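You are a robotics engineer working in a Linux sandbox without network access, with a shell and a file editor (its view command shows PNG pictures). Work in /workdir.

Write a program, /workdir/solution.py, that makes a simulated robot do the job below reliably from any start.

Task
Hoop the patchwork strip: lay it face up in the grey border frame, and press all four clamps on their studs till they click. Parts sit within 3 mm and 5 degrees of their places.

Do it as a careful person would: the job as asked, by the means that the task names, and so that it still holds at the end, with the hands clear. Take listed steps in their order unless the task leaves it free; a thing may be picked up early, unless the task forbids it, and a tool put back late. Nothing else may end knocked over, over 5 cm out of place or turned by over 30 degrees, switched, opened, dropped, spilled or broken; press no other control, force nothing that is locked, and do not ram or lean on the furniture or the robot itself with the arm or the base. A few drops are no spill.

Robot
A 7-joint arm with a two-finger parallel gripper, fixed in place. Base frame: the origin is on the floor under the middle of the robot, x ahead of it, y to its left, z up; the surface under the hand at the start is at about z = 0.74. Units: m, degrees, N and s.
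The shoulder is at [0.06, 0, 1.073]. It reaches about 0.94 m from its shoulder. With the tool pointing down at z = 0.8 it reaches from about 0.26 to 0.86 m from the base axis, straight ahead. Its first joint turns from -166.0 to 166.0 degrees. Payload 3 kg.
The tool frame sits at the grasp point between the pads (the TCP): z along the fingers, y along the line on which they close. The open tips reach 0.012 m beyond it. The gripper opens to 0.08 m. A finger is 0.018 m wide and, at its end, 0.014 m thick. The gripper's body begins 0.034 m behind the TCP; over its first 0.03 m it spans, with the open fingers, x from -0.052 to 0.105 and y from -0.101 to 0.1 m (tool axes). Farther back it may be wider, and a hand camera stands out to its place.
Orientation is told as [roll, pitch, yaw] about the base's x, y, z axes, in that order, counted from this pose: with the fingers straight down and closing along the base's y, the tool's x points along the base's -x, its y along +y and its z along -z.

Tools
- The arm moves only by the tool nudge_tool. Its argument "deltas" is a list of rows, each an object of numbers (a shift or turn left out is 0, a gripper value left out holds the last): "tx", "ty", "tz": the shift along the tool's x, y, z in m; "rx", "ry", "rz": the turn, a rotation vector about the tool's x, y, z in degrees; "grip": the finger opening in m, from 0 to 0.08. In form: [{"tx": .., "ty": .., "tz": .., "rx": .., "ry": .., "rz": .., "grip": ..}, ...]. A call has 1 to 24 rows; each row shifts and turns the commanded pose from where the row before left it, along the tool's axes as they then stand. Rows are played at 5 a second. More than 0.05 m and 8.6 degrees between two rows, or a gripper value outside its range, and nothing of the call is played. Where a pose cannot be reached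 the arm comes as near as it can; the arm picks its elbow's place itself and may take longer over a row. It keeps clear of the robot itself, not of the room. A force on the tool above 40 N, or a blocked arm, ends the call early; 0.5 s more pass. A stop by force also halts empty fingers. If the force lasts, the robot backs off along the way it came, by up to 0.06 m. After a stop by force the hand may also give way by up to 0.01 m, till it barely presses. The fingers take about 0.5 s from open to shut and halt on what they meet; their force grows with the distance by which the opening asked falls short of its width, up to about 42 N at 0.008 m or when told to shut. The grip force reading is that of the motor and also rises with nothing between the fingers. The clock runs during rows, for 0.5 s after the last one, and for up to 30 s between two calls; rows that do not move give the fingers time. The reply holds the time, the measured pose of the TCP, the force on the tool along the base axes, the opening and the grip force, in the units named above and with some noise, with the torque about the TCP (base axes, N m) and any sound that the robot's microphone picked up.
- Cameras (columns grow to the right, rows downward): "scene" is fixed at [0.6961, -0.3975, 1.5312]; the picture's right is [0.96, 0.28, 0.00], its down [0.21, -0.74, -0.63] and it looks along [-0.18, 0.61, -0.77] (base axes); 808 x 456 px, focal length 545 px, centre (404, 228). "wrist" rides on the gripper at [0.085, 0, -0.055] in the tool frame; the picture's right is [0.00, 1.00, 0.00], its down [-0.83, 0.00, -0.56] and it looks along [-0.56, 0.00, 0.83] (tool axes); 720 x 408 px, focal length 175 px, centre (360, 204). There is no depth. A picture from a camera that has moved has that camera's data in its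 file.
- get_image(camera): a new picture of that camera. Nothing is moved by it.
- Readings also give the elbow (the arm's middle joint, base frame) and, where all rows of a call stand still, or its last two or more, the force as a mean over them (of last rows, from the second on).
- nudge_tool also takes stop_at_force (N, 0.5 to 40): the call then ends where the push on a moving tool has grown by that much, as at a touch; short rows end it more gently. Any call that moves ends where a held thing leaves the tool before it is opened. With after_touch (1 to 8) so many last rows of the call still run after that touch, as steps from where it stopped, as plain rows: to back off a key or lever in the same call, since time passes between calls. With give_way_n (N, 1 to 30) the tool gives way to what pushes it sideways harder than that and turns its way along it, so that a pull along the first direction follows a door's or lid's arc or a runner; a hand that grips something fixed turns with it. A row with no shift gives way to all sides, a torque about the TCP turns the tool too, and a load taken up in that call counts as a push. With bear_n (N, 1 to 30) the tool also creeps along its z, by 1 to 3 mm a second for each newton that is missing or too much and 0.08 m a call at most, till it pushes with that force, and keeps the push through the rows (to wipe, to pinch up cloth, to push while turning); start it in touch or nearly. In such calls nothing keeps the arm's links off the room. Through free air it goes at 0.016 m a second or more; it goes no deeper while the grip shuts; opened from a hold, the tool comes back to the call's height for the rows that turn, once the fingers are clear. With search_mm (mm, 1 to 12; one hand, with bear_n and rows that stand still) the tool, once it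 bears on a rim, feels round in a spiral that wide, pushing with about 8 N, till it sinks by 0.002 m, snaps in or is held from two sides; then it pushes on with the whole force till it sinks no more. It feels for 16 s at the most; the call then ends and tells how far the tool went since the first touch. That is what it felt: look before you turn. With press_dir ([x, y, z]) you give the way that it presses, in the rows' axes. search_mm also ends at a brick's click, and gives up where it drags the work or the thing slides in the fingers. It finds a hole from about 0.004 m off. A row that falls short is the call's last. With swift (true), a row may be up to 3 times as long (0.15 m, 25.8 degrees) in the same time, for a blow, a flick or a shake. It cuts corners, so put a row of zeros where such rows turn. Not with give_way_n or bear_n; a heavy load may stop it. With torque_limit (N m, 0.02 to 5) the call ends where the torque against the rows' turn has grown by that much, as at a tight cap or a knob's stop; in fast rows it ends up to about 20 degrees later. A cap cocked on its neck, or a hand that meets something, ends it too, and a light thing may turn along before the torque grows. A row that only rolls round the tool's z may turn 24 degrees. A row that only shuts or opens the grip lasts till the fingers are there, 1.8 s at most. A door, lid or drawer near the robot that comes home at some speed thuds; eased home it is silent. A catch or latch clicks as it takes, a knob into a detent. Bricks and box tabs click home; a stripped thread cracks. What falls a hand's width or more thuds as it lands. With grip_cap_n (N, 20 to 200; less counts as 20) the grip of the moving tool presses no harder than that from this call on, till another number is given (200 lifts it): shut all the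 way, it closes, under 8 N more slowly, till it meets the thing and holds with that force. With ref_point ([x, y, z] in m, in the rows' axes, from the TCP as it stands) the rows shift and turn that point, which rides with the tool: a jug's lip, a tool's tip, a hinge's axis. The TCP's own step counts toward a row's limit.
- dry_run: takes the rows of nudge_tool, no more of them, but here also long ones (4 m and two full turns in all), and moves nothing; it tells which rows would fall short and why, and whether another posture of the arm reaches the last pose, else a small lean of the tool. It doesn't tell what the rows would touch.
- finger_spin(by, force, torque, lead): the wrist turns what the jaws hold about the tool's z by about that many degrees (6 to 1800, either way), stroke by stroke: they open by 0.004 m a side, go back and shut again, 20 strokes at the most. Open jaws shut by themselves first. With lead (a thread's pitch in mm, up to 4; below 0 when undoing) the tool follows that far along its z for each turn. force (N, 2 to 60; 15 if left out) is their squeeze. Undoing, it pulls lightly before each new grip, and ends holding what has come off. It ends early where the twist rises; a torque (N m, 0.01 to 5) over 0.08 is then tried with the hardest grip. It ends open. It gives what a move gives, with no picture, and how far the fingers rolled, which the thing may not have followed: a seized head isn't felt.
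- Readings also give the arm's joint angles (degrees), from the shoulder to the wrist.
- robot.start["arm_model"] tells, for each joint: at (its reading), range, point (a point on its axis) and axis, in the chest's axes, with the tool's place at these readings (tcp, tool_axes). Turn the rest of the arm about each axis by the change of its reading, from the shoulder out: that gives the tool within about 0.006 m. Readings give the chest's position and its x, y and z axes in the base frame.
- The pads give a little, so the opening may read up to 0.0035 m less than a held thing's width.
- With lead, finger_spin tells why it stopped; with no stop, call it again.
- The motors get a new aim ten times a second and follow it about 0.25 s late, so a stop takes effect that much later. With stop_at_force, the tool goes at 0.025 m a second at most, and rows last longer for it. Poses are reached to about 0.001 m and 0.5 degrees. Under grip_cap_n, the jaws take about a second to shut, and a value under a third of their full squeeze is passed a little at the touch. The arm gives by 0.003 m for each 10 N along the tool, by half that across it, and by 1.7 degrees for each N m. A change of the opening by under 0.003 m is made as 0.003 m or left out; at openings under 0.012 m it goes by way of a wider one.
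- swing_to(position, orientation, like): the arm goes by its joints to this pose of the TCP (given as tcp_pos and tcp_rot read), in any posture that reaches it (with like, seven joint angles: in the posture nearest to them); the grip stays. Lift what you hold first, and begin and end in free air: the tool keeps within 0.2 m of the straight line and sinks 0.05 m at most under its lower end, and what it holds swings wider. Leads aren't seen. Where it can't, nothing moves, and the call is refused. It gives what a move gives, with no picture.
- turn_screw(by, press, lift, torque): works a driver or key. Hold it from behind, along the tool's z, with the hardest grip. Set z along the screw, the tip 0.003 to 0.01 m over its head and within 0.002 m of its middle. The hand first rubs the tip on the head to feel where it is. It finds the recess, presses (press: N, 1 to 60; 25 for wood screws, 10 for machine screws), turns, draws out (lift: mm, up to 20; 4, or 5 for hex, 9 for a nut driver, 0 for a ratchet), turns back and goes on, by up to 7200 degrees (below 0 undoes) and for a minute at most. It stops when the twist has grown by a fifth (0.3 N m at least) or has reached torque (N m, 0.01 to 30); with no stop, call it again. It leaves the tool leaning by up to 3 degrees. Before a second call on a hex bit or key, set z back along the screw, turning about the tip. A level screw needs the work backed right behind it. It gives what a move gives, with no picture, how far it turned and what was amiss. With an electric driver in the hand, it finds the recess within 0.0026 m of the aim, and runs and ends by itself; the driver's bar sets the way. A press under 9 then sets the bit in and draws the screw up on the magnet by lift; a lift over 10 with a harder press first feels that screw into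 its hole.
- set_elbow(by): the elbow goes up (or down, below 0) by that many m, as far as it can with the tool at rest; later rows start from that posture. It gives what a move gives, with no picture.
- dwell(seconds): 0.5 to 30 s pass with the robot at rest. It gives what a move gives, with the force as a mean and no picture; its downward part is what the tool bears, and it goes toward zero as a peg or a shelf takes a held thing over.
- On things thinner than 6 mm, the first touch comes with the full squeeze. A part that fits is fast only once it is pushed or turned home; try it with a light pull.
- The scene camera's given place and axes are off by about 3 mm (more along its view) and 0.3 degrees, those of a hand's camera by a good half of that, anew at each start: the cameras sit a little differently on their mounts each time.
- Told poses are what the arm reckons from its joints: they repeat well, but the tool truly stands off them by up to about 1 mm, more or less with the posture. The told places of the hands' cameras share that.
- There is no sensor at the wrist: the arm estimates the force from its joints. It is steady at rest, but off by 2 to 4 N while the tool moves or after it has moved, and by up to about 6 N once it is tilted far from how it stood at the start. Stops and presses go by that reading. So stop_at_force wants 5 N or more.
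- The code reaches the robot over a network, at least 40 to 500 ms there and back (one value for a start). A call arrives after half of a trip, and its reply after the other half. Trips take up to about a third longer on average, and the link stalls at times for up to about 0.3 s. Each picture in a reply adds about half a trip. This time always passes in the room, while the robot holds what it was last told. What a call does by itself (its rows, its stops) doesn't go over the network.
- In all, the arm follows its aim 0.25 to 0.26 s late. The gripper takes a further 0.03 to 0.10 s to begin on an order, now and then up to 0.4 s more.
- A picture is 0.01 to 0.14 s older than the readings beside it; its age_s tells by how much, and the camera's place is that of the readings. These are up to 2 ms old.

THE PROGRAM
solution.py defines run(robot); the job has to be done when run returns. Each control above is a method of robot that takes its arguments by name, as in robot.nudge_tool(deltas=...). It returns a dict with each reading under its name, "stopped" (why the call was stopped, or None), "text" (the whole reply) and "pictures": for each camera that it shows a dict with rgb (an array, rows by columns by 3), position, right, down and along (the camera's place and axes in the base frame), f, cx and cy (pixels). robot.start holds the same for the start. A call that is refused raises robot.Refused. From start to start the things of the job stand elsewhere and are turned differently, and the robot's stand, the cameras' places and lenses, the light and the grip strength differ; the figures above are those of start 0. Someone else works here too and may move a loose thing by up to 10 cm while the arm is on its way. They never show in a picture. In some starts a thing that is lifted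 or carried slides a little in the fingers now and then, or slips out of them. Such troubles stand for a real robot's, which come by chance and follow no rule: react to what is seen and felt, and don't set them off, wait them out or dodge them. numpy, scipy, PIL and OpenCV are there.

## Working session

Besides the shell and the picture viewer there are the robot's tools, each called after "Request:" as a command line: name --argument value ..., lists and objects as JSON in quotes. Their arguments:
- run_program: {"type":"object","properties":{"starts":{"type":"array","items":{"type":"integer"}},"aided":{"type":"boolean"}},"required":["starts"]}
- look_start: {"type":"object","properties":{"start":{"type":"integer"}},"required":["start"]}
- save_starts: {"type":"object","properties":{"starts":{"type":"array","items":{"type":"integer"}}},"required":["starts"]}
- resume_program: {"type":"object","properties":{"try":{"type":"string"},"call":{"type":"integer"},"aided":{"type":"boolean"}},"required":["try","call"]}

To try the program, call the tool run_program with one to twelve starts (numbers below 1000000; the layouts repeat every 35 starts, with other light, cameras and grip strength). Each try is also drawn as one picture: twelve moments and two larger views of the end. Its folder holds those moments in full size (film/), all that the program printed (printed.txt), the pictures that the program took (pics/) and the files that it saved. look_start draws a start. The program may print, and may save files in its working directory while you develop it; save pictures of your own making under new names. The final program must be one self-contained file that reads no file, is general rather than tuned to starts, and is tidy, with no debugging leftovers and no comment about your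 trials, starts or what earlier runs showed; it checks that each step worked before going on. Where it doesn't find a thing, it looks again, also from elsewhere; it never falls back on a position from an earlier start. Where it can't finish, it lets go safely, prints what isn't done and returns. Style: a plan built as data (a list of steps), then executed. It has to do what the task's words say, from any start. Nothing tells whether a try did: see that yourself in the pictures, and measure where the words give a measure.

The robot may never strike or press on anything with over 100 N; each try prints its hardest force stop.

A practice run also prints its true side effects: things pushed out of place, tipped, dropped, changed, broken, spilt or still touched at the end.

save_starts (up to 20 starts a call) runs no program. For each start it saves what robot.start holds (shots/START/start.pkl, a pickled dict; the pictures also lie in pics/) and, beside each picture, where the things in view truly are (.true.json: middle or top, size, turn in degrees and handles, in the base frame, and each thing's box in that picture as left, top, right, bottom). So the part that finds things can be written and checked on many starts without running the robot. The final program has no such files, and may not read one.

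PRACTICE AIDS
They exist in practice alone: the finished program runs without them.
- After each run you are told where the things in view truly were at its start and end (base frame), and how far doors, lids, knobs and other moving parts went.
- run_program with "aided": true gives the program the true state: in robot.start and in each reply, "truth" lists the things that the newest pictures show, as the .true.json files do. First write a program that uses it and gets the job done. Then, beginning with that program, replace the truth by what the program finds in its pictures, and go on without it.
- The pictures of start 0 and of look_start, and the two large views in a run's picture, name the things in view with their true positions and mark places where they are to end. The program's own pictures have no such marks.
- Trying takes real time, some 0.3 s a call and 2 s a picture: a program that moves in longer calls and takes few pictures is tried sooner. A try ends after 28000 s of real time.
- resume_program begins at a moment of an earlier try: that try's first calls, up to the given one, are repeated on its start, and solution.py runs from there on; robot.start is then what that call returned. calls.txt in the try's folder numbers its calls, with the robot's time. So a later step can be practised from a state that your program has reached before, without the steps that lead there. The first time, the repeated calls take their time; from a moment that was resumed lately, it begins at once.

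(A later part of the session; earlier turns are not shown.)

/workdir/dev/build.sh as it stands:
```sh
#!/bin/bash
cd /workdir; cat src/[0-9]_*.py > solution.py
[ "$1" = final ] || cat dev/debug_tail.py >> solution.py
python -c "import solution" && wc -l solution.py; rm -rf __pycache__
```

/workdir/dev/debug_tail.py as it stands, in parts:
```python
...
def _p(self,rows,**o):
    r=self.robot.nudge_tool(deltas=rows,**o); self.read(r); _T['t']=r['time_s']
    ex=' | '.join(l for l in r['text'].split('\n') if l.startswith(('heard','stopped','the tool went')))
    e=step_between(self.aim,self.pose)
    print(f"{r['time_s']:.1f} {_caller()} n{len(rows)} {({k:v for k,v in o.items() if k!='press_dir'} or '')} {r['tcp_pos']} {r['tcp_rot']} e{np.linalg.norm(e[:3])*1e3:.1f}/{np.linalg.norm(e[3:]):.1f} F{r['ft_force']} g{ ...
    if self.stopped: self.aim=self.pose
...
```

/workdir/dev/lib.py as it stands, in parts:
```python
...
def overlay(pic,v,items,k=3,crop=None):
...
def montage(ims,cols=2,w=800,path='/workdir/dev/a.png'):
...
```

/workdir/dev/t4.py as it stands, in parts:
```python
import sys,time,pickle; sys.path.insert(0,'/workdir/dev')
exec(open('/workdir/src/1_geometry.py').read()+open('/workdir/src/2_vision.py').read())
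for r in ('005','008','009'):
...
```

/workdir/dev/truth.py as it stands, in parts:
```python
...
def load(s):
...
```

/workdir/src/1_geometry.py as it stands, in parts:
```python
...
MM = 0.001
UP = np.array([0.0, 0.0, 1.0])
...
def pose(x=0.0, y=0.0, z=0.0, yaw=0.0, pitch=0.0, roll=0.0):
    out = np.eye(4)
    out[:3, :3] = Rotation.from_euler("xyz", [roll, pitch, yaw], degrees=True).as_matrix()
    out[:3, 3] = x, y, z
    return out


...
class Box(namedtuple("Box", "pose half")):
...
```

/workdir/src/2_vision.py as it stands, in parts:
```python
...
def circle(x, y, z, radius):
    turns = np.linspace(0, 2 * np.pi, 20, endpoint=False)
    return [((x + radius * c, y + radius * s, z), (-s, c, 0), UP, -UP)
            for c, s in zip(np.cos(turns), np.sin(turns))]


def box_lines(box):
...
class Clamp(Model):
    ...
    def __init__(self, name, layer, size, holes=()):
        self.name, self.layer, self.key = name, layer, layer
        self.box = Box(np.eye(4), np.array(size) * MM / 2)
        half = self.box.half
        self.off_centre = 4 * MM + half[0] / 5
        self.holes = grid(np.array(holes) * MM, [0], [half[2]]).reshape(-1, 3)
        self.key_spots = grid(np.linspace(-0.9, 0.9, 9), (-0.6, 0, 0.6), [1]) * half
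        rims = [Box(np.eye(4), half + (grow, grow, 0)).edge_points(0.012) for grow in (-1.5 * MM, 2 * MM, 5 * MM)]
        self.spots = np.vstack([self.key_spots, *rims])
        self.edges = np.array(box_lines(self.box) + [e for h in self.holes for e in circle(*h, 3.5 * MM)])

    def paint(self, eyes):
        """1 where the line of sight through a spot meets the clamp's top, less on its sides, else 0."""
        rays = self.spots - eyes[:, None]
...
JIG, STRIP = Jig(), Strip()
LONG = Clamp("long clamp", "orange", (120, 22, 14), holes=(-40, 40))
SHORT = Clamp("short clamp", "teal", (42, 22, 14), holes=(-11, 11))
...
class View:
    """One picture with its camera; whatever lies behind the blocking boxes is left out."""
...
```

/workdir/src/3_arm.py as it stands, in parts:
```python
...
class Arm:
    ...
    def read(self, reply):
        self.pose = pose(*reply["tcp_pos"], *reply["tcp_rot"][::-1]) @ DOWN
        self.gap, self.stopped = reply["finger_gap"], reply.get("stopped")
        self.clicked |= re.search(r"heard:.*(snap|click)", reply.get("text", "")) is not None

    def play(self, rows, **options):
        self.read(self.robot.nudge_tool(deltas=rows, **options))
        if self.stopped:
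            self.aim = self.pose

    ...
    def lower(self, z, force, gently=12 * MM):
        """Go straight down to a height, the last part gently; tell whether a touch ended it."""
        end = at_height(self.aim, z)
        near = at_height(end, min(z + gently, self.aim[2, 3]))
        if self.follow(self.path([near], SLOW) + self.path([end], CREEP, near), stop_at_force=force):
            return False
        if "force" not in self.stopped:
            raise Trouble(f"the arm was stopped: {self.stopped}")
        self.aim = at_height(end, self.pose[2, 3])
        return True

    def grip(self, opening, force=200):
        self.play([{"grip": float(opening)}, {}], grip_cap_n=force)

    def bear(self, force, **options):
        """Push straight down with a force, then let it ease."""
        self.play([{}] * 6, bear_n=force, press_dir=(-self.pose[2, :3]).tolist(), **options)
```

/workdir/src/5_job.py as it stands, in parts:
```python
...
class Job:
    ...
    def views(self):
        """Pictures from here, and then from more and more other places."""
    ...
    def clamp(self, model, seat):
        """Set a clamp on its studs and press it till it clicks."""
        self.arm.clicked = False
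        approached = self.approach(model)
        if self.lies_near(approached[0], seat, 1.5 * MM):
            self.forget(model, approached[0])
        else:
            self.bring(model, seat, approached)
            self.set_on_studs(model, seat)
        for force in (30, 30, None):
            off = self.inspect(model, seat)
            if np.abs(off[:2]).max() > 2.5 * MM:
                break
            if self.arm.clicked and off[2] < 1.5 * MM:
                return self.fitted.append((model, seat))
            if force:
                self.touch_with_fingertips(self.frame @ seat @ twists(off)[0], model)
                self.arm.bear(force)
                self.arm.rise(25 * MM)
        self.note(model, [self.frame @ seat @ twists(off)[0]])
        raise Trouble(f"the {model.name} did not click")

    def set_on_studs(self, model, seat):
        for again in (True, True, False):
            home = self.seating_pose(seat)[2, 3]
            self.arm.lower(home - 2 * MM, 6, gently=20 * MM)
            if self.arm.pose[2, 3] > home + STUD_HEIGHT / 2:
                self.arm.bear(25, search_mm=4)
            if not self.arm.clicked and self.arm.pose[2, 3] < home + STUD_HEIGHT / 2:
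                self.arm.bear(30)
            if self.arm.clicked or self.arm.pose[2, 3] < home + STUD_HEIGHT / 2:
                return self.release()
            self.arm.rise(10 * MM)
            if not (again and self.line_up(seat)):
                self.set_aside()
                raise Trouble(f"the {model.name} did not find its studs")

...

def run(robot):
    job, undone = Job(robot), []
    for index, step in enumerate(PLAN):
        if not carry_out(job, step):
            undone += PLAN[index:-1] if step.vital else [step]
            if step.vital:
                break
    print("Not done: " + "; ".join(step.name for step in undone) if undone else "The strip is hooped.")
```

```bash
cd /workdir; ls runs/010_start0 runs/010_start0/film; grep -vE 'travel/move|/rise/' runs/010_start0/printed.txt | sed -e 's/stopped in row \([0-9]*\): the force.*/STOP\1/; s/stop_at_force/saf/; s/grip_cap_n/cap/' | cut -c1-210 | head -120
```

```text
runs/010_start0:
calls.txt
film
film.png
pics
printed.txt
solution.py
views.pkl

runs/010_start0/film:
00_0s.png
01_20s.png
02_38s.png
03_60s.png
04_79s.png
05_96s.png
06_111s.png
07_132s.png
08_157s.png
09_187s.png
10_221s.png
11_253s.png
===== find the frame
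   pic0 search strip 0.95(750.3,183.8,766.5) y89.8 t0.0
   pic0 search frame 0.85(610.5,181.3,758.0) y-89.4 t0.0
   pic0 search strip 0.95(750.1,183.6,766.5) y-90.0 t0.0
   pic0 search long clamp 0.85(620.5,-53.0,747.0) y-34.2 t0.0 0.82(751.2,398.8,747.0) y-30.0 t0.0 0.57(596.4,-36.4,747.0) y-35.6 t0.0
   pic0 search short clamp 0.90(853.8,35.5,747.0) y-39.6 t0.0 0.85(641.0,380.7,747.0) y-117.9 t0.0 0.57(754.0,239.3,747.0) y2.7 t0.0
   pic2 find_jig frame (611.9,187.1,760.3) y-90.1 t0.2 sup 0.91 moved [0.7, -1.2, 2.3, -0.2, -0.1, -0.4]
   pic3 find_jig frame (612.4,185.4,760.3) y-90.1 t0.0 sup 0.84 moved [1.5, 0.6, 2.3, -0.0, 0.0, 0.4]
   errors [-1.1 -0.6  2.3] [2.6 5.2 0. ]
===== lay the strip in the frame
   grasp c0.0 room6.0 off0 z-1.5 lean0 sl0 w55/67 stretch 0.637
13.3 lay/approach/grip n2 {'cap': 200} [0.7524, 0.1895, 0.8304] [0.0, -0.1, 90.0] e0.8/0.1 F[-1.0, 2.5, 0.1] g0.067/0.0 
   pic4 search strip 0.94(753.1,186.6,766.5) y89.9 t0.0
   pic4 approach/measure/examine/judged strip (753.2,186.1,766.5) y89.9 t0.2 sup 1.00 moved [-0.4, -0.2, 0.0, 0.0, -0.2, 0.0]
   grasp c0.0 room6.0 off0 z-1.5 lean0 sl0 w55/67 stretch 0.636
20.5 bring/pick/lower/follow n22 {'saf': 8} [0.7532, 0.187, 0.7759] [-0.1, -0.1, 90.0] e1.0/0.2 F[0.6, 1.4, -0.3] g0.067/0.1 
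22.0 lay/bring/pick/grip n2 {'cap': 20} [0.7533, 0.187, 0.7755] [-0.1, -0.1, 90.0] e0.9/0.2 F[0.3, 1.6, -0.1] g0.0544/8.9 
   pic5 lay/bring/pick/measure_held strip (753.7,186.0,780.2) y89.9 t0.2 sup 1.00 moved [0.1, -0.4, 0.7, 0.1, -0.1, -0.1]
   pic6 lay/bring/line_up/measure_held strip (612.3,187.1,779.8) y89.9 t0.2 sup 1.00 moved [0.2, 0.0, -0.0, 0.0, 0.0, 0.0]
   pic6 lay/bring/line_up/measure_frame frame (613.1,186.6,758.1) y-90.1 t0.0 sup 0.82 moved [-0.1, 0.0, 0.1, -0.0, -0.0, 0.0]
28.0 bring/line_up/move/follow n4  [0.6127, 0.1874, 0.7799] [0.1, 0.0, 90.0] e0.1/0.2 F[-1.0, 2.0, 0.1] g0.0544/9.8 
30.3 lay/lower/follow n12 {'saf': 5} [0.6133, 0.1878, 0.7701] [0.1, 0.0, 90.0] e6.2/0.2 F[-0.2, 1.2, -0.9] g0.0544/10.4 STOP8
31.6 lay/release/grip n2 {'cap': 200} [0.6133, 0.1878, 0.7702] [0.1, 0.0, 90.0] e0.8/0.2 F[0.0, 0.9, -1.1] g0.0633/0.1 
   pic7 lay/inspect strip (613.4,186.9,756.7) y-90.1 t0.2 sup 1.00 moved [-0.3, 0.3, 0.1, -0.0, 0.2, -0.0]
   pic7 lay/inspect/measure_frame frame (614.0,186.5,758.3) y-90.1 t0.0 sup 0.76 moved [0.0, 0.9, 0.3, -0.0, 0.0, 0.0]
   INSPECT strip [-0.45, -0.59, -0.09, -0.04, 0.19, -0.01]
===== press on the far long clamp
   grasp c0.0 room6.0 off0 z3.0 lean0 sl0 w22/34 stretch 0.490
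39.7 clamp/approach/grip n2 {'cap': 200} [0.6229, -0.0473, 0.8096] [0.1, -0.2, 146.1] e0.7/0.4 F[0.1, 1.6, -1.3] g0.0344/0.0 
   pic8 search long clamp 0.92(621.0,-49.6,747.0) y145.0 t0.0 0.62(593.0,-30.3,747.0) y-35.0 t0.0 0.59(670.5,-85.0,747.0) y145.0 t0.0
   pic8 approach/measure/examine/judged long clamp (622.0,-51.2,747.0) y144.6 t0.1 sup 0.99 moved [-1.7, 0.7, 0.0, 0.0, -0.1, -0.5]
   pic8 approach/measure/examine/judged long clamp (603.2,-37.9,747.0) y-35.4 t0.0 sup 0.57 moved [12.6, -0.3, 0.0, -0.0, -0.0, -0.3]
   grasp c0.0 room6.0 off0 z3.0 lean0 sl0 w22/34 stretch 0.490
47.0 bring/pick/lower/follow n22 {'saf': 8} [0.6221, -0.0511, 0.7548] [0.1, -0.3, 144.7] e0.3/0.2 F[-0.7, 1.4, -1.2] g0.0344/0.1 
48.3 clamp/bring/pick/grip n2 {'cap': 200} [0.6221, -0.0511, 0.7548] [0.1, -0.3, 144.7] e0.3/0.2 F[-0.8, 1.2, -0.5] g0.0211/42.1 
   pic9 clamp/bring/pick/measure_held long clamp (621.7,-50.0,784.2) y144.5 t0.9 sup 0.95 moved [0.1, -0.3, -0.5, -0.1, -0.7, -0.2]
   pic10 clamp/bring/line_up/measure_held long clamp (648.2,187.4,784.8) y90.2 t0.1 sup 0.98 moved [-0.0, -0.1, 0.2, 0.2, -0.2, -0.2]
   pic10 clamp/bring/line_up/measure_frame frame (613.8,186.5,758.1) y-90.0 t0.0 sup 0.70 moved [0.0, 0.7, 0.1, -0.0, -0.0, 0.1]
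55.2 bring/line_up/move/follow n4  [0.6476, 0.1871, 0.7846] [0.1, 0.7, 90.5] e0.9/0.2 F[-1.0, -0.2, -1.3] g0.0211/42.5 
58.1 clamp/set_on_studs/lower/follow n13 {'saf': 6} [0.6478, 0.1866, 0.775] [0.1, 0.6, 90.5] e3.9/0.2 F[-0.7, 0.8, 0.2] g0.0211/41.7 STOP11
60.0 clamp/set_on_studs/bear n6 {'bear_n': 30} [0.6475, 0.1865, 0.7731] [0.0, 0.4, 90.4] e1.9/0.4 F[-13.2, -3.4, 28.9] g0.0211/42.0 heard: snap
62.0 clamp/set_on_studs/release/grip n2 {'cap': 200} [0.6474, 0.1866, 0.773] [0.0, 0.4, 90.4] e2.1/0.4 F[-0.5, 1.4, -1.2] g0.03/0.1 
   pic11 clamp/inspect long clamp (647.9,186.7,765.2) y-89.8 t0.3 sup 1.00 moved [-0.2, -0.4, 0.1, -0.3, 0.2, 0.2]
   pic11 clamp/inspect/measure_frame frame (613.9,186.9,758.1) y-90.0 t0.1 sup 0.80 moved [-0.4, 0.9, 0.1, -0.0, -0.0, 0.1]
   INSPECT long clamp [0.21, -0.49, 0.1, -0.26, 0.21, 0.23]
===== press on the near long clamp
   grasp c2.0 room6.0 off0 z4.6 lean10 sl0 w22/34 stretch 0.707
71.6 clamp/approach/grip n2 {'cap': 200} [0.7522, 0.4054, 0.8107] [0.0, 10.1, 149.8] e0.8/0.2 F[-0.1, 1.2, 0.1] g0.034/0.1 
   pic12 search long clamp 0.94(755.4,400.6,747.0) y-30.5 t0.0 0.63(793.6,378.0,747.0) y149.4 t0.0 0.57(705.2,430.1,747.0) y-30.6 t0.0
   pic12 approach/measure/examine/judged long clamp (755.6,400.8,747.1) y-30.5 t0.1 sup 0.96 moved [0.1, 0.3, 0.1, -0.0, 0.1, -0.0]
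   pic12 approach/measure/examine/judged long clamp (793.8,378.3,747.1) y149.5 t0.0 sup 0.40 moved [0.0, -0.4, 0.1, 0.0, -0.0, 0.1]
   grasp c2.0 room6.0 off0 z4.6 lean10 sl0 w22/34 stretch 0.708
78.6 bring/pick/lower/follow n21 {'saf': 8} [0.7534, 0.4026, 0.7562] [0.0, 10.1, 149.4] e0.9/0.2 F[-0.7, 2.3, 0.4] g0.034/0.2 
79.9 clamp/bring/pick/grip n2 {'cap': 200} [0.7534, 0.4026, 0.7563] [0.0, 10.1, 149.4] e0.9/0.2 F[-0.8, 2.4, 0.4] g0.0211/41.4 
   pic13 clamp/bring/pick/measure_held long clamp (756.1,401.0,784.9) y-30.6 t0.2 sup 1.00 moved [-0.0, -0.0, -0.1, -0.2, -0.1, -0.0]
   pic14 clamp/bring/line_up/measure_held long clamp (579.3,187.6,783.9) y-90.2 t1.1 sup 0.85 moved [-0.1, 0.4, -0.9, 0.4, -0.9, -0.0]
   pic14 clamp/bring/line_up/measure_frame frame (614.0,186.7,758.1) y-90.1 t0.0 sup 0.86 moved [-0.2, 1.0, 0.1, -0.0, -0.0, -0.0]
87.1 bring/line_up/move/follow n4  [0.5789, 0.1898, 0.7875] [0.3, 9.4, 89.9] e0.6/0.2 F[-1.4, 2.2, -0.8] g0.0211/42.1 
90.3 clamp/set_on_studs/lower/follow n13 {'saf': 6} [0.5796, 0.1898, 0.776] [0.1, 9.8, 89.9] e2.7/0.6 F[-0.3, 1.2, 0.9] g0.0211/42.3 STOP12
92.2 clamp/set_on_studs/bear n6 {'bear_n': 30} [0.5798, 0.1897, 0.7745] [0.1, 9.9, 89.9] e1.7/0.7 F[-11.2, -4.0, 30.5] g0.0211/41.3 heard: snap
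94.3 clamp/set_on_studs/release/grip n2 {'cap': 200} [0.5798, 0.1897, 0.7745] [0.2, 10.0, 89.9] e1.7/0.8 F[0.2, 1.7, 0.2] g0.03/0.1 
   pic15 clamp/inspect long clamp (579.8,187.3,764.8) y-90.1 t0.8 sup 0.99 moved [-0.5, 0.3, -0.3, -0.5, 0.6, 0.0]
   pic15 clamp/inspect/measure_frame frame (614.0,187.2,758.0) y-90.2 t0.0 sup 0.87 moved [-0.7, 0.9, 0.0, -0.0, -0.0, -0.0]
   INSPECT long clamp [-0.04, 0.3, -0.21, -0.55, 0.57, 0.08]
===== press on the left short clamp
   grasp c0.0 room6.0 off0 z3.0 lean0 sl0 w22/34 stretch 0.622
103.6 clamp/approach/grip n2 {'cap': 200} [0.6436, 0.3862, 0.8092] [-0.2, -0.1, 62.1] e0.7/0.2 F[0.0, 1.2, 0.0] g0.034/0.1 
   pic16 search short clamp 0.92(643.5,384.2,747.0) y58.8 t0.0
   pic16 approach/measure/examine/judged short clamp (643.3,385.1,746.9) y59.1 t0.1 sup 0.59 moved [0.7, 0.6, -0.1, -0.0, 0.1, 0.3]
   pic16 search short clamp 0.92(643.5,384.3,747.0) y58.8 t0.0 0.49(645.6,372.2,747.0) y-40.8 t0.0
   pic16 search short clamp 0.87(638.7,376.9,757.0) y60.4 t0.0
   pic16 search short clamp 0.78(634.3,369.0,767.0) y61.4 t0.0
   pic16 approach/measure/examine/judged short clamp (642.4,383.2,749.5) y59.1 t3.8 sup 0.62 moved [0.6, -0.2, -1.1, 3.4, -4.1, 0.6]
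   pic16 approach/measure/examine/judged short clamp (642.3,382.9,749.9) y59.4 t4.1 sup 0.61 moved [0.9, -0.3, -1.6, 3.9, -3.9, -0.0]
   pic16 approach/measure/examine/judged short clamp (642.2,383.0,749.8) y59.2 t4.0 sup 0.63 moved [0.7, 0.0, -1.7, 2.4, -2.9, 1.0]
   pic16 approach/measure/examine/judged short clamp (643.4,385.0,746.9) y59.5 t1.8 sup 0.60 moved [0.8, 0.7, -0.2, 0.5, 1.3, 0.1]
   grasp c0.0 room6.0 off0 z3.0 lean0 sl0 w22/34 stretch 0.631
111.2 bring/pick/lower/follow n22 {'saf': 8} [0.6423, 0.3836, 0.757] [-0.1, 4.2, 59.4] e0.8/0.3 F[0.4, 0.4, 1.1] g0.034/0.1 
112.5 clamp/bring/pick/grip n2 {'cap': 200} [0.6423, 0.3835, 0.757] [-0.1, 4.2, 59.4] e0.8/0.3 F[0.4, 0.4, 1.0] g0.0211/42.5 
   pic17 clamp/bring/pick/measure_held short clamp (644.0,386.0,782.0) y59.5 t0.1 sup 0.94 moved [3.4, -0.2, -3.6, 0.1, -3.9, 0.2]
   pic18 clamp/bring/line_up/measure_held short clamp (613.9,274.7,785.0) y-0.0 t0.6 sup 0.94 moved [-0.2, 0.4, 0.1, -0.3, -0.3, -0.0]
   pic18 clamp/bring/line_up/measure_frame frame (613.2,187.0,758.4) y-90.1 t0.1 sup 0.88 moved [-0.6, 0.1, 0.4, -0.0, -0.1, -0.0]
119.6 bring/line_up/move/follow n4  [0.6112, 0.2746, 0.7879] [0.1, 4.2, -0.1] e0.9/0.2 F[-2.0, 0.8, -0.7] g0.0211/42.3 
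122.0 clamp/set_on_studs/lower/follow n13 {'saf': 6} [0.6113, 0.2744, 0.7827] [0.1, 4.2, -0.1] e8.4/0.2 F[-1.8, 0.8, 0.0] g0.0211/42.7 STOP8
124.8 clamp/set_on_studs/bear n6 {'bear_n': 25, 'search_mm': 4} [0.6115, 0.2741, 0.7766] [0.0, 4.1, -0.1] e6.1/0.3 F[-1.9, 1.9, 1.7] g0.0211/42.1 the tool went since the first touch: [-0.0002, -0.0002, -0.0059]
126.7 clamp/set_on_studs/bear n6 {'bear_n': 30} [0.6122, 0.2734, 0.7753] [0.0, 4.0, -0.1] e1.6/0.1 F[-13.2, -5.2, 31.0] g0.0211/42.0 heard: snap
128.8 clamp/set_on_studs/release/grip n2 {'cap': 200} [0.6123, 0.2734, 0.7753] [0.1, 4.1, -0.1] e1.7/0.1 F[-1.3, 2.6, -1.4] g0.03/0.0 
   pic19 clamp/inspect short clamp (612.9,273.9,766.8) y-0.8 t1.1 sup 0.81 moved [-0.5, -0.1, 1.4, -0.5, 1.0, -0.6]
   pic19 clamp/inspect/measure_frame frame (613.7,187.3,758.2) y-90.0 t0.1 sup 0.94 moved [-0.9, 0.7, 0.2, -0.0, -0.1, 0.1]
   INSPECT short clamp [-0.87, -0.44, 1.6, -0.51, 1.02, -0.72]
136.4 clamp/touch_with_fingertips/grip n2 {'cap': 20} [0.6136, 0.274, 0.8305] [0.1, 0.2, -0.1] e0.2/0.2 F[-0.4, 0.0, -1.1] g0.0/26.2 
141.1 clamp/touch_with_fingertips/lower/follow n14 {'saf': 5} [0.6135, 0.2741, 0.7843] [0.1, 0.2, -0.6] e3.5/0.3 F[-0.4, 0.6, -0.3] g0.0/26.5 STOP13
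142.9 clamp/bear n6 {'bear_n': 30} [0.6135, 0.2741, 0.7842] [0.1, 0.1, -0.6] e0.6/0.2 F[-12.4, -5.3, 28.9] g0.0/26.6 
   pic20 clamp/inspect short clamp (612.8,273.9,767.1) y-0.4 t2.0 sup 0.73 moved [-1.0, -0.5, 1.8, 1.1, 1.6, -0.3]
   pic20 clamp/inspect/measure_frame frame (613.5,187.0,758.2) y-90.1 t0.1 sup 0.98 moved [-0.5, 0.4, 0.2, 0.0, -0.1, 0.0]
   INSPECT short clamp [-0.78, -0.1, 1.82, 1.13, 1.63, -0.31]
149.1 clamp/touch_with_fingertips/grip n2 {'cap': 20} [0.6147, 0.2747, 0.8296] [0.1, 0.2, -0.1] e1.0/0.2 F[-1.2, 0.2, -0.8] g0.0/26.4 
153.4 clamp/touch_with_fingertips/lower/follow n14 {'saf': 5} [0.6134, 0.2744, 0.7843] [0.1, 0.2, -0.1] e3.3/0.4 F[-1.3, -0.4, -0.5] g0.0/26.0 STOP11
155.4 clamp/bear n6 {'bear_n': 30} [0.6135, 0.2745, 0.7842] [0.1, 0.1, -0.1] e0.9/0.3 F[-13.5, -6.5, 29.0] g0.0/26.3 
   pic21 clamp/inspect short clamp (612.7,273.7,766.5) y-0.7 t0.9 sup 0.81 moved [-0.8, -0.2, 1.3, 0.4, 0.8, -0.6]
   pic21 clamp/inspect/measure_frame frame (613.5,187.1,758.2) y-90.1 t0.1 sup 0.98 moved [-0.7, 0.4, 0.2, -0.0, -0.1, 0.0]
   INSPECT short clamp [-0.84, -0.4, 1.31, 0.41, 0.8, -0.58]
===== press on the right short clamp
   grasp c1.8 room6.0 off-14 z3.0 lean0 sl0 w22/34 stretch 0.708
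166.1 clamp/approach/grip n2 {'cap': 200} [0.8464, 0.0507, 0.8099] [-0.1, 0.2, -39.3] e0.7/0.4 F[-0.5, 1.9, 0.2] g0.034/0.1 
   pic22 search short clamp 0.93(855.8,38.2,747.0) y-45.0 t0.0 0.51(846.0,42.6,747.0) y5.8 t0.0
   pic22 approach/measure/examine/judged short clamp (856.3,37.6,747.0) y-43.5 t0.1 sup 0.83 moved [0.8, -0.0, -0.0, 0.0, 0.1, 1.6]
   grasp c1.8 room6.0 off-14 z3.0 lean0 sl0 w22/34 stretch 0.709
173.2 bring/pick/lower/follow n22 {'saf': 8} [0.8462, 0.0476, 0.7551] [-0.1, 0.2, -43.4] e0.4/0.2 F[-0.8, 3.1, 1.2] g0.034/0.1 
174.5 clamp/bring/pick/grip n2 {'cap': 200} [0.8462, 0.0476, 0.7552] [-0.1, 0.2, -43.4] e0.4/0.2 F[-0.8, 3.1, 1.2] g0.0211/42.0 
   pic23 clamp/bring/pick/measure_held short clamp (858.2,36.7,784.0) y-43.5 t1.8 sup 1.00 moved [2.0, 0.1, -0.8, -0.0, -1.9, -0.1]
183.2 bring/set_aside/lower/follow n17 {'saf': 6} [0.7624, -0.0024, 0.7562] [-0.1, 2.0, -44.9] e2.8/0.1 F[0.5, 3.4, 1.3] g0.0211/42.3 STOP17
184.5 bring/set_aside/release/grip n2 {'cap': 200} [0.7624, -0.0024, 0.7562] [-0.1, 2.0, -44.9] e1.1/0.1 F[0.4, 3.3, 1.0] g0.03/0.1 
   grasp c0.0 room6.0 off0 z3.0 lean0 sl0 w22/34 stretch 0.635
190.4 clamp/bring/approach/grip n2 {'cap': 200} [0.7732, -0.014, 0.8096] [-0.2, -0.3, -44.9] e0.7/0.4 F[1.1, 2.4, -1.0] g0.034/0.0 
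   pic24 search short clamp 0.89(771.8,-11.6,747.0) y132.4 t0.0 0.46(773.4,-25.2,747.0) y-133.6 t0.0
   pic24 approach/measure/examine/judged short clamp (772.2,-12.1,747.1) y134.1 t0.0 sup 0.71 moved [-0.7, 0.0, 0.1, 0.0, -0.0, 1.7]
   pic24 search short clamp 0.89(771.9,-11.4,747.0) y-47.6 t0.0
   pic24 search short clamp 0.91(765.5,-5.0,757.0) y-44.8 t0.0
   pic24 search short clamp 0.84(759.6,0.6,767.0) y-44.9 t0.0
```

View /workdir/runs/010_start0/film.png

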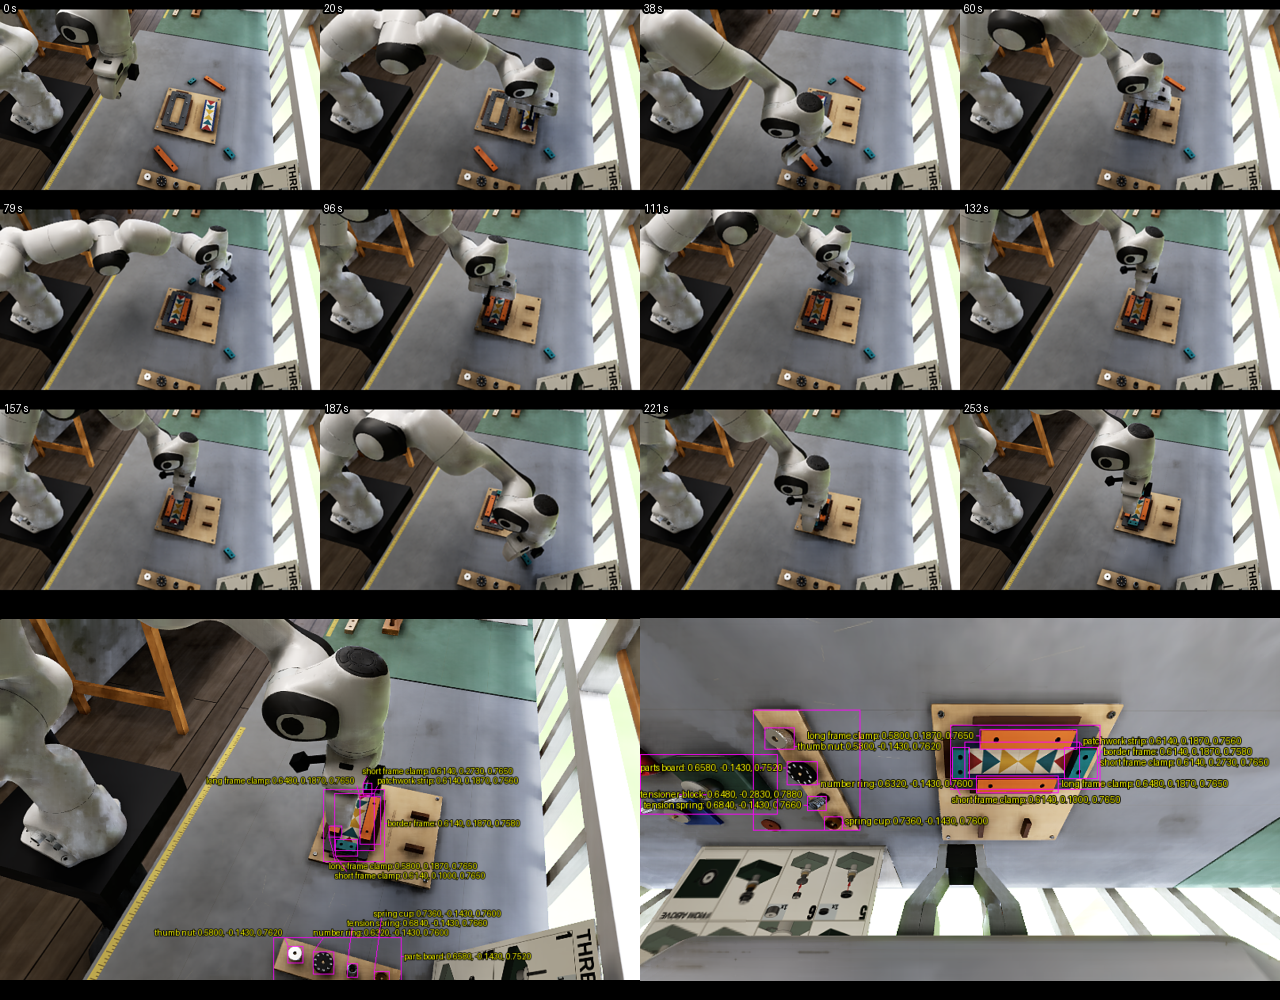

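```bash
cd /workdir; grep -A3 -E 'set_on_studs/bear' runs/010_start0/printed.txt | cut -c1-170 | head -8
cat > dev/ov.py <<'EOF'
exec(open('/workdir/dev/lib.py').read())
MODELS={'frame':JIG,'strip':STRIP,'long clamp':LONG,'short clamp':SHORT}
def getview(run,n):
    e=pickle.load(open(glob.glob(f'/workdir/runs/{run}_*')[0]+'/views.pkl','rb'))[n]
    return e,View(e['pic'],e['correction'],[Box(*b) for b in e['blockers']])
if __name__=='__main__':
    ims=[]
    for a in sys.argv[1:]:
        q=a.split(':'); e,v=getview(q[0],int(q[1]))
        if len(q)>2 and q[2]=='all':
            ims.append(overlay(e['pic'],v,[(MODELS[f[0]],f[3]) for f in e['fits']],2,crop=False))
        else:
            f=e['fits'][int(q[2]) if len(q)>2 else 0]; ims.append(overlay(e['pic'],v,[(MODELS[f[0]],f[3])],8))
    montage(ims,*((2,800) if 'all' in sys.argv[1] else (4,420)))
EOF
python dev/ov.py 010:16 010:22 010:24 010:19 010:20 010:28 010:8 010:11
```

```text
60.0 clamp/set_on_studs/bear n6 {'bear_n': 30} [0.6475, 0.1865, 0.7731] [0.0, 0.4, 90.4] e1.9/0.4 F[-13.2, -3.4, 28.9] g0.0211/42.0 heard: snap
62.0 clamp/set_on_studs/release/grip n2 {'grip_cap_n': 200} [0.6474, 0.1866, 0.773] [0.0, 0.4, 90.4] e2.1/0.4 F[-0.5, 1.4, -1.2] g0.03/0.1 
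64.1 release/rise/move/follow n7  [0.6474, 0.1865, 0.8041] [-0.1, 0.4, 90.4] e15.9/0.4 F[0.6, 1.2, 0.0] g0.03/0.0 
65.6 release/rise/move/follow n4  [0.6478, 0.1869, 0.8191] [0.0, 0.4, 90.4] e1.0/0.4 F[-0.2, 0.7, -0.2] g0.03/0.0 
--
92.2 clamp/set_on_studs/bear n6 {'bear_n': 30} [0.5798, 0.1897, 0.7745] [0.1, 9.9, 89.9] e1.7/0.7 F[-11.2, -4.0, 30.5] g0.0211/41.3 heard: snap
94.3 clamp/set_on_studs/release/grip n2 {'grip_cap_n': 200} [0.5798, 0.1897, 0.7745] [0.2, 10.0, 89.9] e1.7/0.8 F[0.2, 1.7, 0.2] g0.03/0.1 
96.5 release/rise/move/follow n7  [0.5799, 0.1901, 0.8069] [0.2, 10.0, 89.9] e14.1/0.8 F[0.0, 1.3, -0.1] g0.03/0.0 
```

View /workdir/dev/a.png

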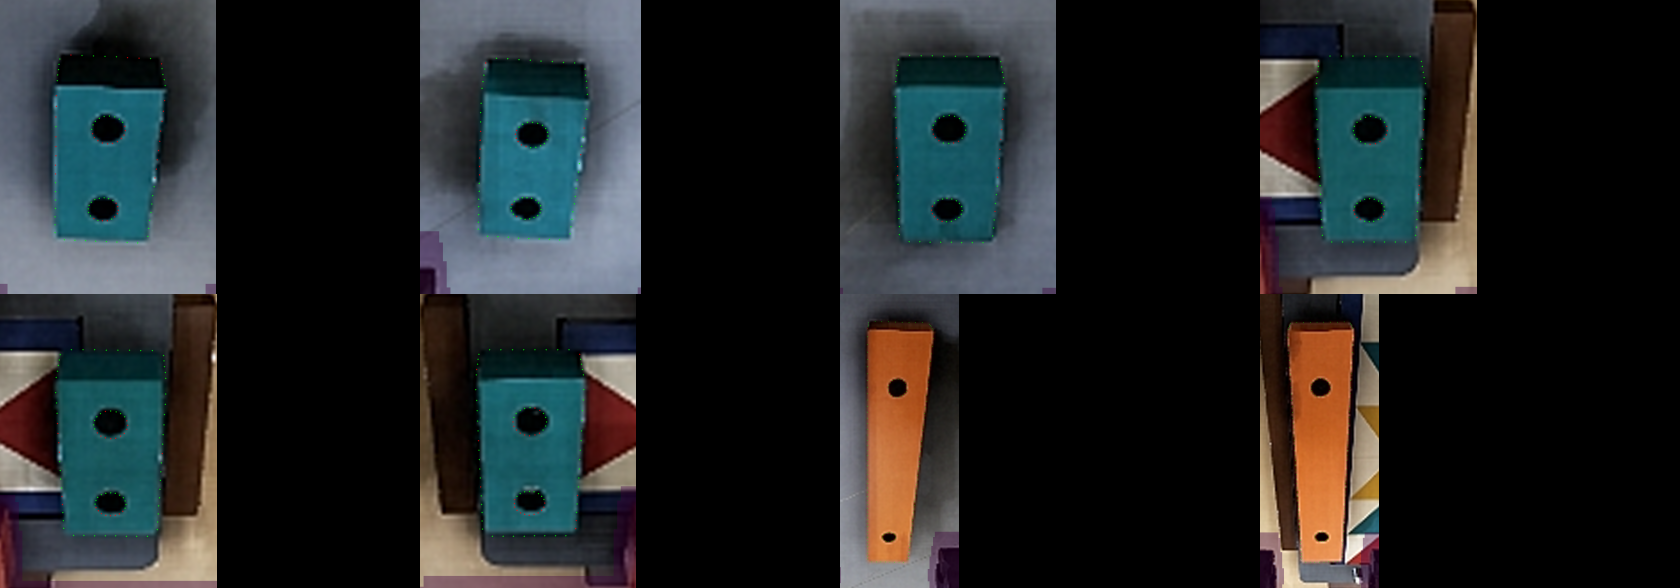

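```bash
cd /workdir; python - <<'EOF'
p='src/2_vision.py'; s=open(p).read()
s=s.replace('''        self.edges = np.array(box_lines(self.box) + [e for h in self.holes for e in circle(*h, 3.5 * MM)])
''','''        self.edges = np.array(box_lines(self.box) + [e for h in self.holes for e in circle(*h, 3.5 * MM)])
        # The top is lighter than the sides, so its edges show like printed lines.
        self.edges[self.edges[:, 0, 2] > half[2] - 0.1 * MM, 2:] = UP, -UP
''')
open(p,'w').write(s)
p='src/3_arm.py'; s=open(p).read()
s=s[:s.index("    def bear(self")]+'''    def press(self, force):
        """Push straight down till the force is reached; the arm then eases off by itself."""
        self.lower(self.aim[2, 3] - 30 * MM, force, gently=30 * MM)

    def feel_for_fit(self):
        """Bear down lightly and spiral till the held part sinks onto its studs."""
        self.play([{}] * 6, bear_n=12, search_mm=4, press_dir=(-self.pose[2, :3]).tolist())
        self.aim = self.pose
'''
open(p,'w').write(s)
p='src/5_job.py'; s=open(p).read()
s=s.replace("self.arm.bear(force)","self.arm.press(force)").replace("self.arm.bear(25, search_mm=4)","self.arm.feel_for_fit()").replace("self.arm.bear(30)","self.arm.press(28)")
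s=s.replace("for force in (30, 30, None):","for force in (32, 39, None):").replace("off[2] < 1.5 * MM","off[2] < 3 * MM")
open(p,'w').write(s)
p='dev/debug_tail.py'; s=open(p).read()
s=s.replace("_T={","_out=open('log.txt','w'); _print=print\ndef print(*a):\n    _print(*a,file=_out,flush=True)\n    if str(a[0]).startswith(('!!!','Not done','The strip is')): _print(*[str(x)[:600] for x in a])\n_T={",1)
s=s.replace("_out=open('log.txt','w'); _print=print","import builtins\n_out=None; _print=builtins.print").replace("def run(robot):\n","def run(robot):\n    global _out\n    _out=open('log.txt','w')\n")
s=s.replace("if l.startswith(('heard','stopped','the tool went')))","if l.startswith(('heard','stopped','the tool went')))\n    ex=re.sub(r'stopped in row (\\d+): the force on the tool changed.*',r'TOUCH\\1',ex)")
s=s.replace("({k:v for k,v in o.items() if k!='press_dir'} or '')","[v for k,v in o.items() if k!='press_dir'] or ''")
open(p,'w').write(s)
EOF
dev/build.sh
```

```text
1129 solution.py
```

Request:
run_program --starts '[1,4,7,11,19,22]'

```text
start 1: the program ran to its end; ended at 587 s after 328 calls; force stops 1, the hardest at 40 N; side effects: none; picture: runs/011_start1/film.png
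truly, at the start (base frame, m): patchwork strip middle [0.753, 0.287, 0.766], turned -90.0 degrees; long frame clamp middle [0.828, 0.287, 0.747], turned 82.0 degrees; long frame clamp middle [0.68, 0.089, 0.747], turned -107.0 degrees; short frame clamp middle [0.388, 0.325, 0.747], turned 147.0 degrees; short frame clamp middle [0.767, 0.072, 0.747], turned 42.0 degrees; border frame middle [0.613, 0.287, 0.758], turned -90.0 degrees; thumb nut middle [0.58, -0.043, 0.762], turned -90.0 degrees; number ring middle [0.632, -0.043, 0.76], turned -90.0 degrees; tension spring middle [0.684, -0.043, 0.766], turned -90.0 degrees; parts board middle [0.658, -0.043, 0.752], turned 0.0 degrees
truly, at the end (base frame, m): patchwork strip middle [0.613, 0.288, 0.756], turned -90.0 degrees; long frame clamp middle [0.579, 0.288, 0.765], turned 90.0 degrees; long frame clamp middle [0.647, 0.288, 0.765], turned -90.0 degrees; short frame clamp middle [0.388, 0.325, 0.747], turned 147.0 degrees; short frame clamp middle [0.614, 0.201, 0.765], turned 92.0 degrees; border frame middle [0.613, 0.288, 0.758], turned -90.0 degrees; number ring middle [0.632, -0.043, 0.76], turned -90.0 degrees; thumb nut middle [0.58, -0.043, 0.762], turned -90.0 degrees; tension spring middle [0.684, -0.043, 0.766], turned -90.0 degrees; parts board middle [0.658, -0.043, 0.752], turned 0.0 degrees; spring cup middle [0.736, -0.043, 0.76], turned -90.0 degrees; tensioner block middle [0.648, -0.183, 0.788], turned -90.0 degrees
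!!!!! 84.2 the strip won't go down into the frame
!!!!! 145.8 the strip won't go down into the frame
!!!!! 208.2 the strip won't go down into the frame
!!!!! 270.3 the strip won't go down into the frame
!!!!! 325.1 the fingers met something on the way to the long clamp
!!!!! 346.0 the arm was stopped: stopped in row 7: the held thing left the tool; the commanded pose is now the measured one
!!!!! 387.4 the short clamp is not where it was
!!!!! 391.4 the short clamp is not where it was
!!!!! 408.5 the short clamp is not in the fingers as it should be
!!!!! 430.3 the short clamp is not in the fingers as it should be
!!!!! 450.5 the short clamp is not in the fingers as it should be
!!!!! 471.2 the short clamp is not in the fingers as it should be
!!!!! 492.8 the short clamp is not in the fingers as it should be
!!!!! 513.3 the short clamp is not in the fingers as it should be
!!!!! 536.1 the short clamp is not in the fingers as it should be
!!!!! 554.6 there is no free spot for the short clamp
Not done: press on the left short clamp

start 4: the program ran to its end; ended at 272 s after 133 calls; force stops 0; side effects: none; picture: runs/011_start4/film.png
truly, at the start (base frame, m): patchwork strip middle [0.753, 0.337, 0.766], turned -90.0 degrees; long frame clamp middle [0.707, 0.588, 0.747], turned 178.0 degrees; long frame clamp middle [0.576, 0.123, 0.747], turned -160.0 degrees; short frame clamp middle [0.421, 0.383, 0.747], turned 63.0 degrees; short frame clamp middle [0.753, 0.18, 0.747], turned 18.0 degrees
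truly, at the end (base frame, m): patchwork strip middle [0.612, 0.337, 0.756], turned -90.0 degrees; long frame clamp middle [0.579, 0.337, 0.765], turned 90.0 degrees; long frame clamp middle [0.647, 0.337, 0.765], turned -90.0 degrees; short frame clamp middle [0.613, 0.423, 0.765], turned 90.0 degrees; short frame clamp middle [0.613, 0.25, 0.765], turned 91.0 degrees; border frame middle [0.613, 0.337, 0.758], turned -90.0 degrees; thumb nut middle [0.58, 0.007, 0.762], turned -90.0 degrees; number ring middle [0.632, 0.007, 0.76], turned -90.0 degrees; tension spring middle [0.684, 0.007, 0.766], turned -90.0 degrees; parts board middle [0.658, 0.007, 0.752], turned 0.0 degrees; spring cup middle [0.736, 0.007, 0.76], turned -90.0 degrees; tensioner block middle [0.648, -0.133, 0.788], turned -90.0 degrees
!!!!! 214.0 the short clamp is not in the fingers as it should be
!!!!! 225.5 the short clamp is not where it was
!!!!! 232.4 the short clamp is not where it was
The strip is hooped.

start 7: the program ran to its end; ended at 294 s after 139 calls; force stops 1, the hardest at 40 N; side effects: none; picture: runs/011_start7/film.png
truly, at the start (base frame, m): patchwork strip middle [0.753, 0.187, 0.766], turned -90.0 degrees; long frame clamp middle [0.874, 0.274, 0.747], turned -26.0 degrees; long frame clamp middle [0.511, 0.08, 0.747], turned -108.0 degrees; short frame clamp middle [0.472, 0.238, 0.747], turned 160.0 degrees; short frame clamp middle [0.844, 0.024, 0.747], turned -9.0 degrees; thumb nut middle [0.58, -0.143, 0.762], turned -90.0 degrees; number ring middle [0.632, -0.143, 0.76], turned -90.0 degrees; border frame middle [0.613, 0.187, 0.758], turned -90.0 degrees; parts board middle [0.658, -0.143, 0.752], turned 0.0 degrees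; tension spring middle [0.684, -0.143, 0.766], turned -90.0 degrees
truly, at the end (base frame, m): patchwork strip middle [0.613, 0.188, 0.756], turned -90.0 degrees; long frame clamp middle [0.578, 0.187, 0.765], turned -90.0 degrees; long frame clamp middle [0.646, 0.187, 0.765], turned -90.0 degrees; short frame clamp middle [0.612, 0.274, 0.765], turned 90.0 degrees; short frame clamp middle [0.612, 0.101, 0.765], turned -91.0 degrees; border frame middle [0.612, 0.187, 0.758], turned -90.0 degrees; number ring middle [0.632, -0.143, 0.76], turned -90.0 degrees; thumb nut middle [0.58, -0.143, 0.762], turned -90.0 degrees; tension spring middle [0.684, -0.143, 0.766], turned -90.0 degrees; parts board middle [0.658, -0.143, 0.752], turned 0.0 degrees; spring cup middle [0.736, -0.143, 0.76], turned -90.0 degrees; tensioner block middle [0.648, -0.283, 0.788], turned -90.0 degrees
!!!!! 180.6 the short clamp is not in the fingers as it should be
The strip is hooped.

start 11: the program ran to its end; ended at 197 s after 106 calls; force stops 0; side effects: none; picture: runs/011_start11/film.png
truly, at the start (base frame, m): patchwork strip middle [0.382, -0.683, 0.766], turned -135.0 degrees; long frame clamp middle [0.538, -0.577, 0.747], turned 162.0 degrees; long frame clamp middle [0.164, -0.801, 0.747], turned -81.0 degrees; short frame clamp middle [0.207, -0.41, 0.747], turned 170.0 degrees; short frame clamp middle [0.095, -0.716, 0.747], turned -58.0 degrees
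truly, at the end (base frame, m): patchwork strip middle [0.283, -0.585, 0.756], turned -135.0 degrees; long frame clamp middle [0.259, -0.561, 0.765], turned -135.0 degrees; long frame clamp middle [0.307, -0.609, 0.765], turned -135.0 degrees; short frame clamp middle [0.344, -0.524, 0.765], turned 45.0 degrees; short frame clamp middle [0.222, -0.646, 0.765], turned 44.0 degrees; border frame middle [0.283, -0.585, 0.758], turned -135.0 degrees; number ring middle [0.063, -0.831, 0.76], turned -135.0 degrees; thumb nut middle [0.026, -0.794, 0.762], turned -135.0 degrees; tension spring middle [0.1, -0.868, 0.766], turned -135.0 degrees; parts board middle [0.081, -0.849, 0.752], turned -45.0 degrees; spring cup middle [0.136, -0.904, 0.76], turned -135.0 degrees; tensioner block middle [-0.025, -0.941, 0.788], turned -135.0 degrees
The strip is hooped.

start 19: the program ran to its end; ended at 405 s after 226 calls; force stops 1, the hardest at 40 N; side effects: none; picture: runs/011_start19/film.png
truly, at the start (base frame, m): patchwork strip middle [0.753, 0.337, 0.766], turned -90.0 degrees; long frame clamp middle [0.835, 0.413, 0.747], turned -116.0 degrees; long frame clamp middle [0.715, 0.137, 0.747], turned 59.0 degrees; short frame clamp middle [0.646, 0.529, 0.747], turned -26.0 degrees; short frame clamp middle [0.528, 0.133, 0.747], turned 37.0 degrees; thumb nut middle [0.58, 0.007, 0.762], turned -90.0 degrees; number ring middle [0.632, 0.007, 0.76], turned -90.0 degrees; tension spring middle [0.684, 0.007, 0.766], turned -90.0 degrees; parts board middle [0.658, 0.007, 0.752], turned 0.0 degrees; tensioner block middle [0.648, -0.133, 0.788], turned -90.0 degrees; spring cup middle [0.736, 0.007, 0.76], turned -90.0 degrees; rusty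 disc middle [0.758, -0.143, 0.742], turned -90.0 degrees; scrap tray middle [0.598, -0.283, 0.749], turned -90.0 degrees; spare disc holder middle [0.718, -0.273, 0.752], turned -90.0 degrees; border frame middle [0.613, 0.337, 0.758], turned -90.0 degrees; tensioner leaflet middle [0.919, -0.133, 0.873], turned -90.0 degrees
truly, at the end (base frame, m): patchwork strip middle [0.614, 0.339, 0.756], turned -90.0 degrees; long frame clamp middle [0.835, 0.413, 0.747], turned -116.0 degrees; long frame clamp middle [0.715, 0.137, 0.747], turned 59.0 degrees; short frame clamp middle [0.646, 0.529, 0.747], turned -26.0 degrees; short frame clamp middle [0.528, 0.133, 0.747], turned 37.0 degrees; border frame middle [0.614, 0.338, 0.758], turned -90.0 degrees; number ring middle [0.632, 0.007, 0.76], turned -90.0 degrees; thumb nut middle [0.58, 0.007, 0.762], turned -90.0 degrees; tension spring middle [0.684, 0.007, 0.766], turned -90.0 degrees; parts board middle [0.658, 0.007, 0.752], turned 0.0 degrees; spring cup middle [0.736, 0.007, 0.76], turned -90.0 degrees
!!!!! 86.7 the strip won't go down into the frame
!!!!! 151.8 the strip won't go down into the frame
!!!!! 214.0 the strip won't go down into the frame
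!!!!! 276.6 the strip won't go down into the frame
!!!!! 340.5 the strip won't go down into the frame
!!!!! 402.9 the strip won't go down into the frame
Not done: lay the strip in the frame; press on the far long clamp; press on the near long clamp; press on the left short clamp; press on the right short clamp

start 22: the program ran to its end; ended at 245 s after 138 calls; force stops 0; side effects: none; picture: runs/011_start22/film.png
truly, at the start (base frame, m): patchwork strip middle [0.753, -0.013, 0.766], turned -90.0 degrees; long frame clamp middle [0.911, 0.075, 0.747], turned -66.0 degrees; long frame clamp middle [0.515, -0.238, 0.747], turned 178.0 degrees; short frame clamp middle [0.762, 0.192, 0.747], turned -60.0 degrees; short frame clamp middle [0.746, -0.187, 0.747], turned -47.0 degrees; border frame middle [0.613, -0.013, 0.758], turned -90.0 degrees
truly, at the end (base frame, m): patchwork strip middle [0.612, -0.013, 0.756], turned -89.0 degrees; long frame clamp middle [0.579, -0.014, 0.765], turned -90.0 degrees; long frame clamp middle [0.647, -0.013, 0.766], turned -89.0 degrees; short frame clamp middle [0.612, 0.073, 0.766], turned -88.0 degrees; short frame clamp middle [0.614, -0.1, 0.765], turned -90.0 degrees; border frame middle [0.613, -0.013, 0.758], turned -89.0 degrees; number ring middle [0.632, -0.343, 0.76], turned -90.0 degrees; thumb nut middle [0.58, -0.343, 0.762], turned -90.0 degrees; tension spring middle [0.684, -0.343, 0.766], turned -90.0 degrees; parts board middle [0.658, -0.343, 0.752], turned 0.0 degrees; spring cup middle [0.736, -0.343, 0.76], turned -90.0 degrees; tensioner block middle [0.648, -0.483, 0.788], turned -90.0 degrees
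!!!!! 84.5 the long clamp is out of reach
!!!!! 84.5 the long clamp is out of reach
!!!!! 148.7 the short clamp is not where it was
!!!!! 190.7 the short clamp is not where it was
The strip is hooped.
```

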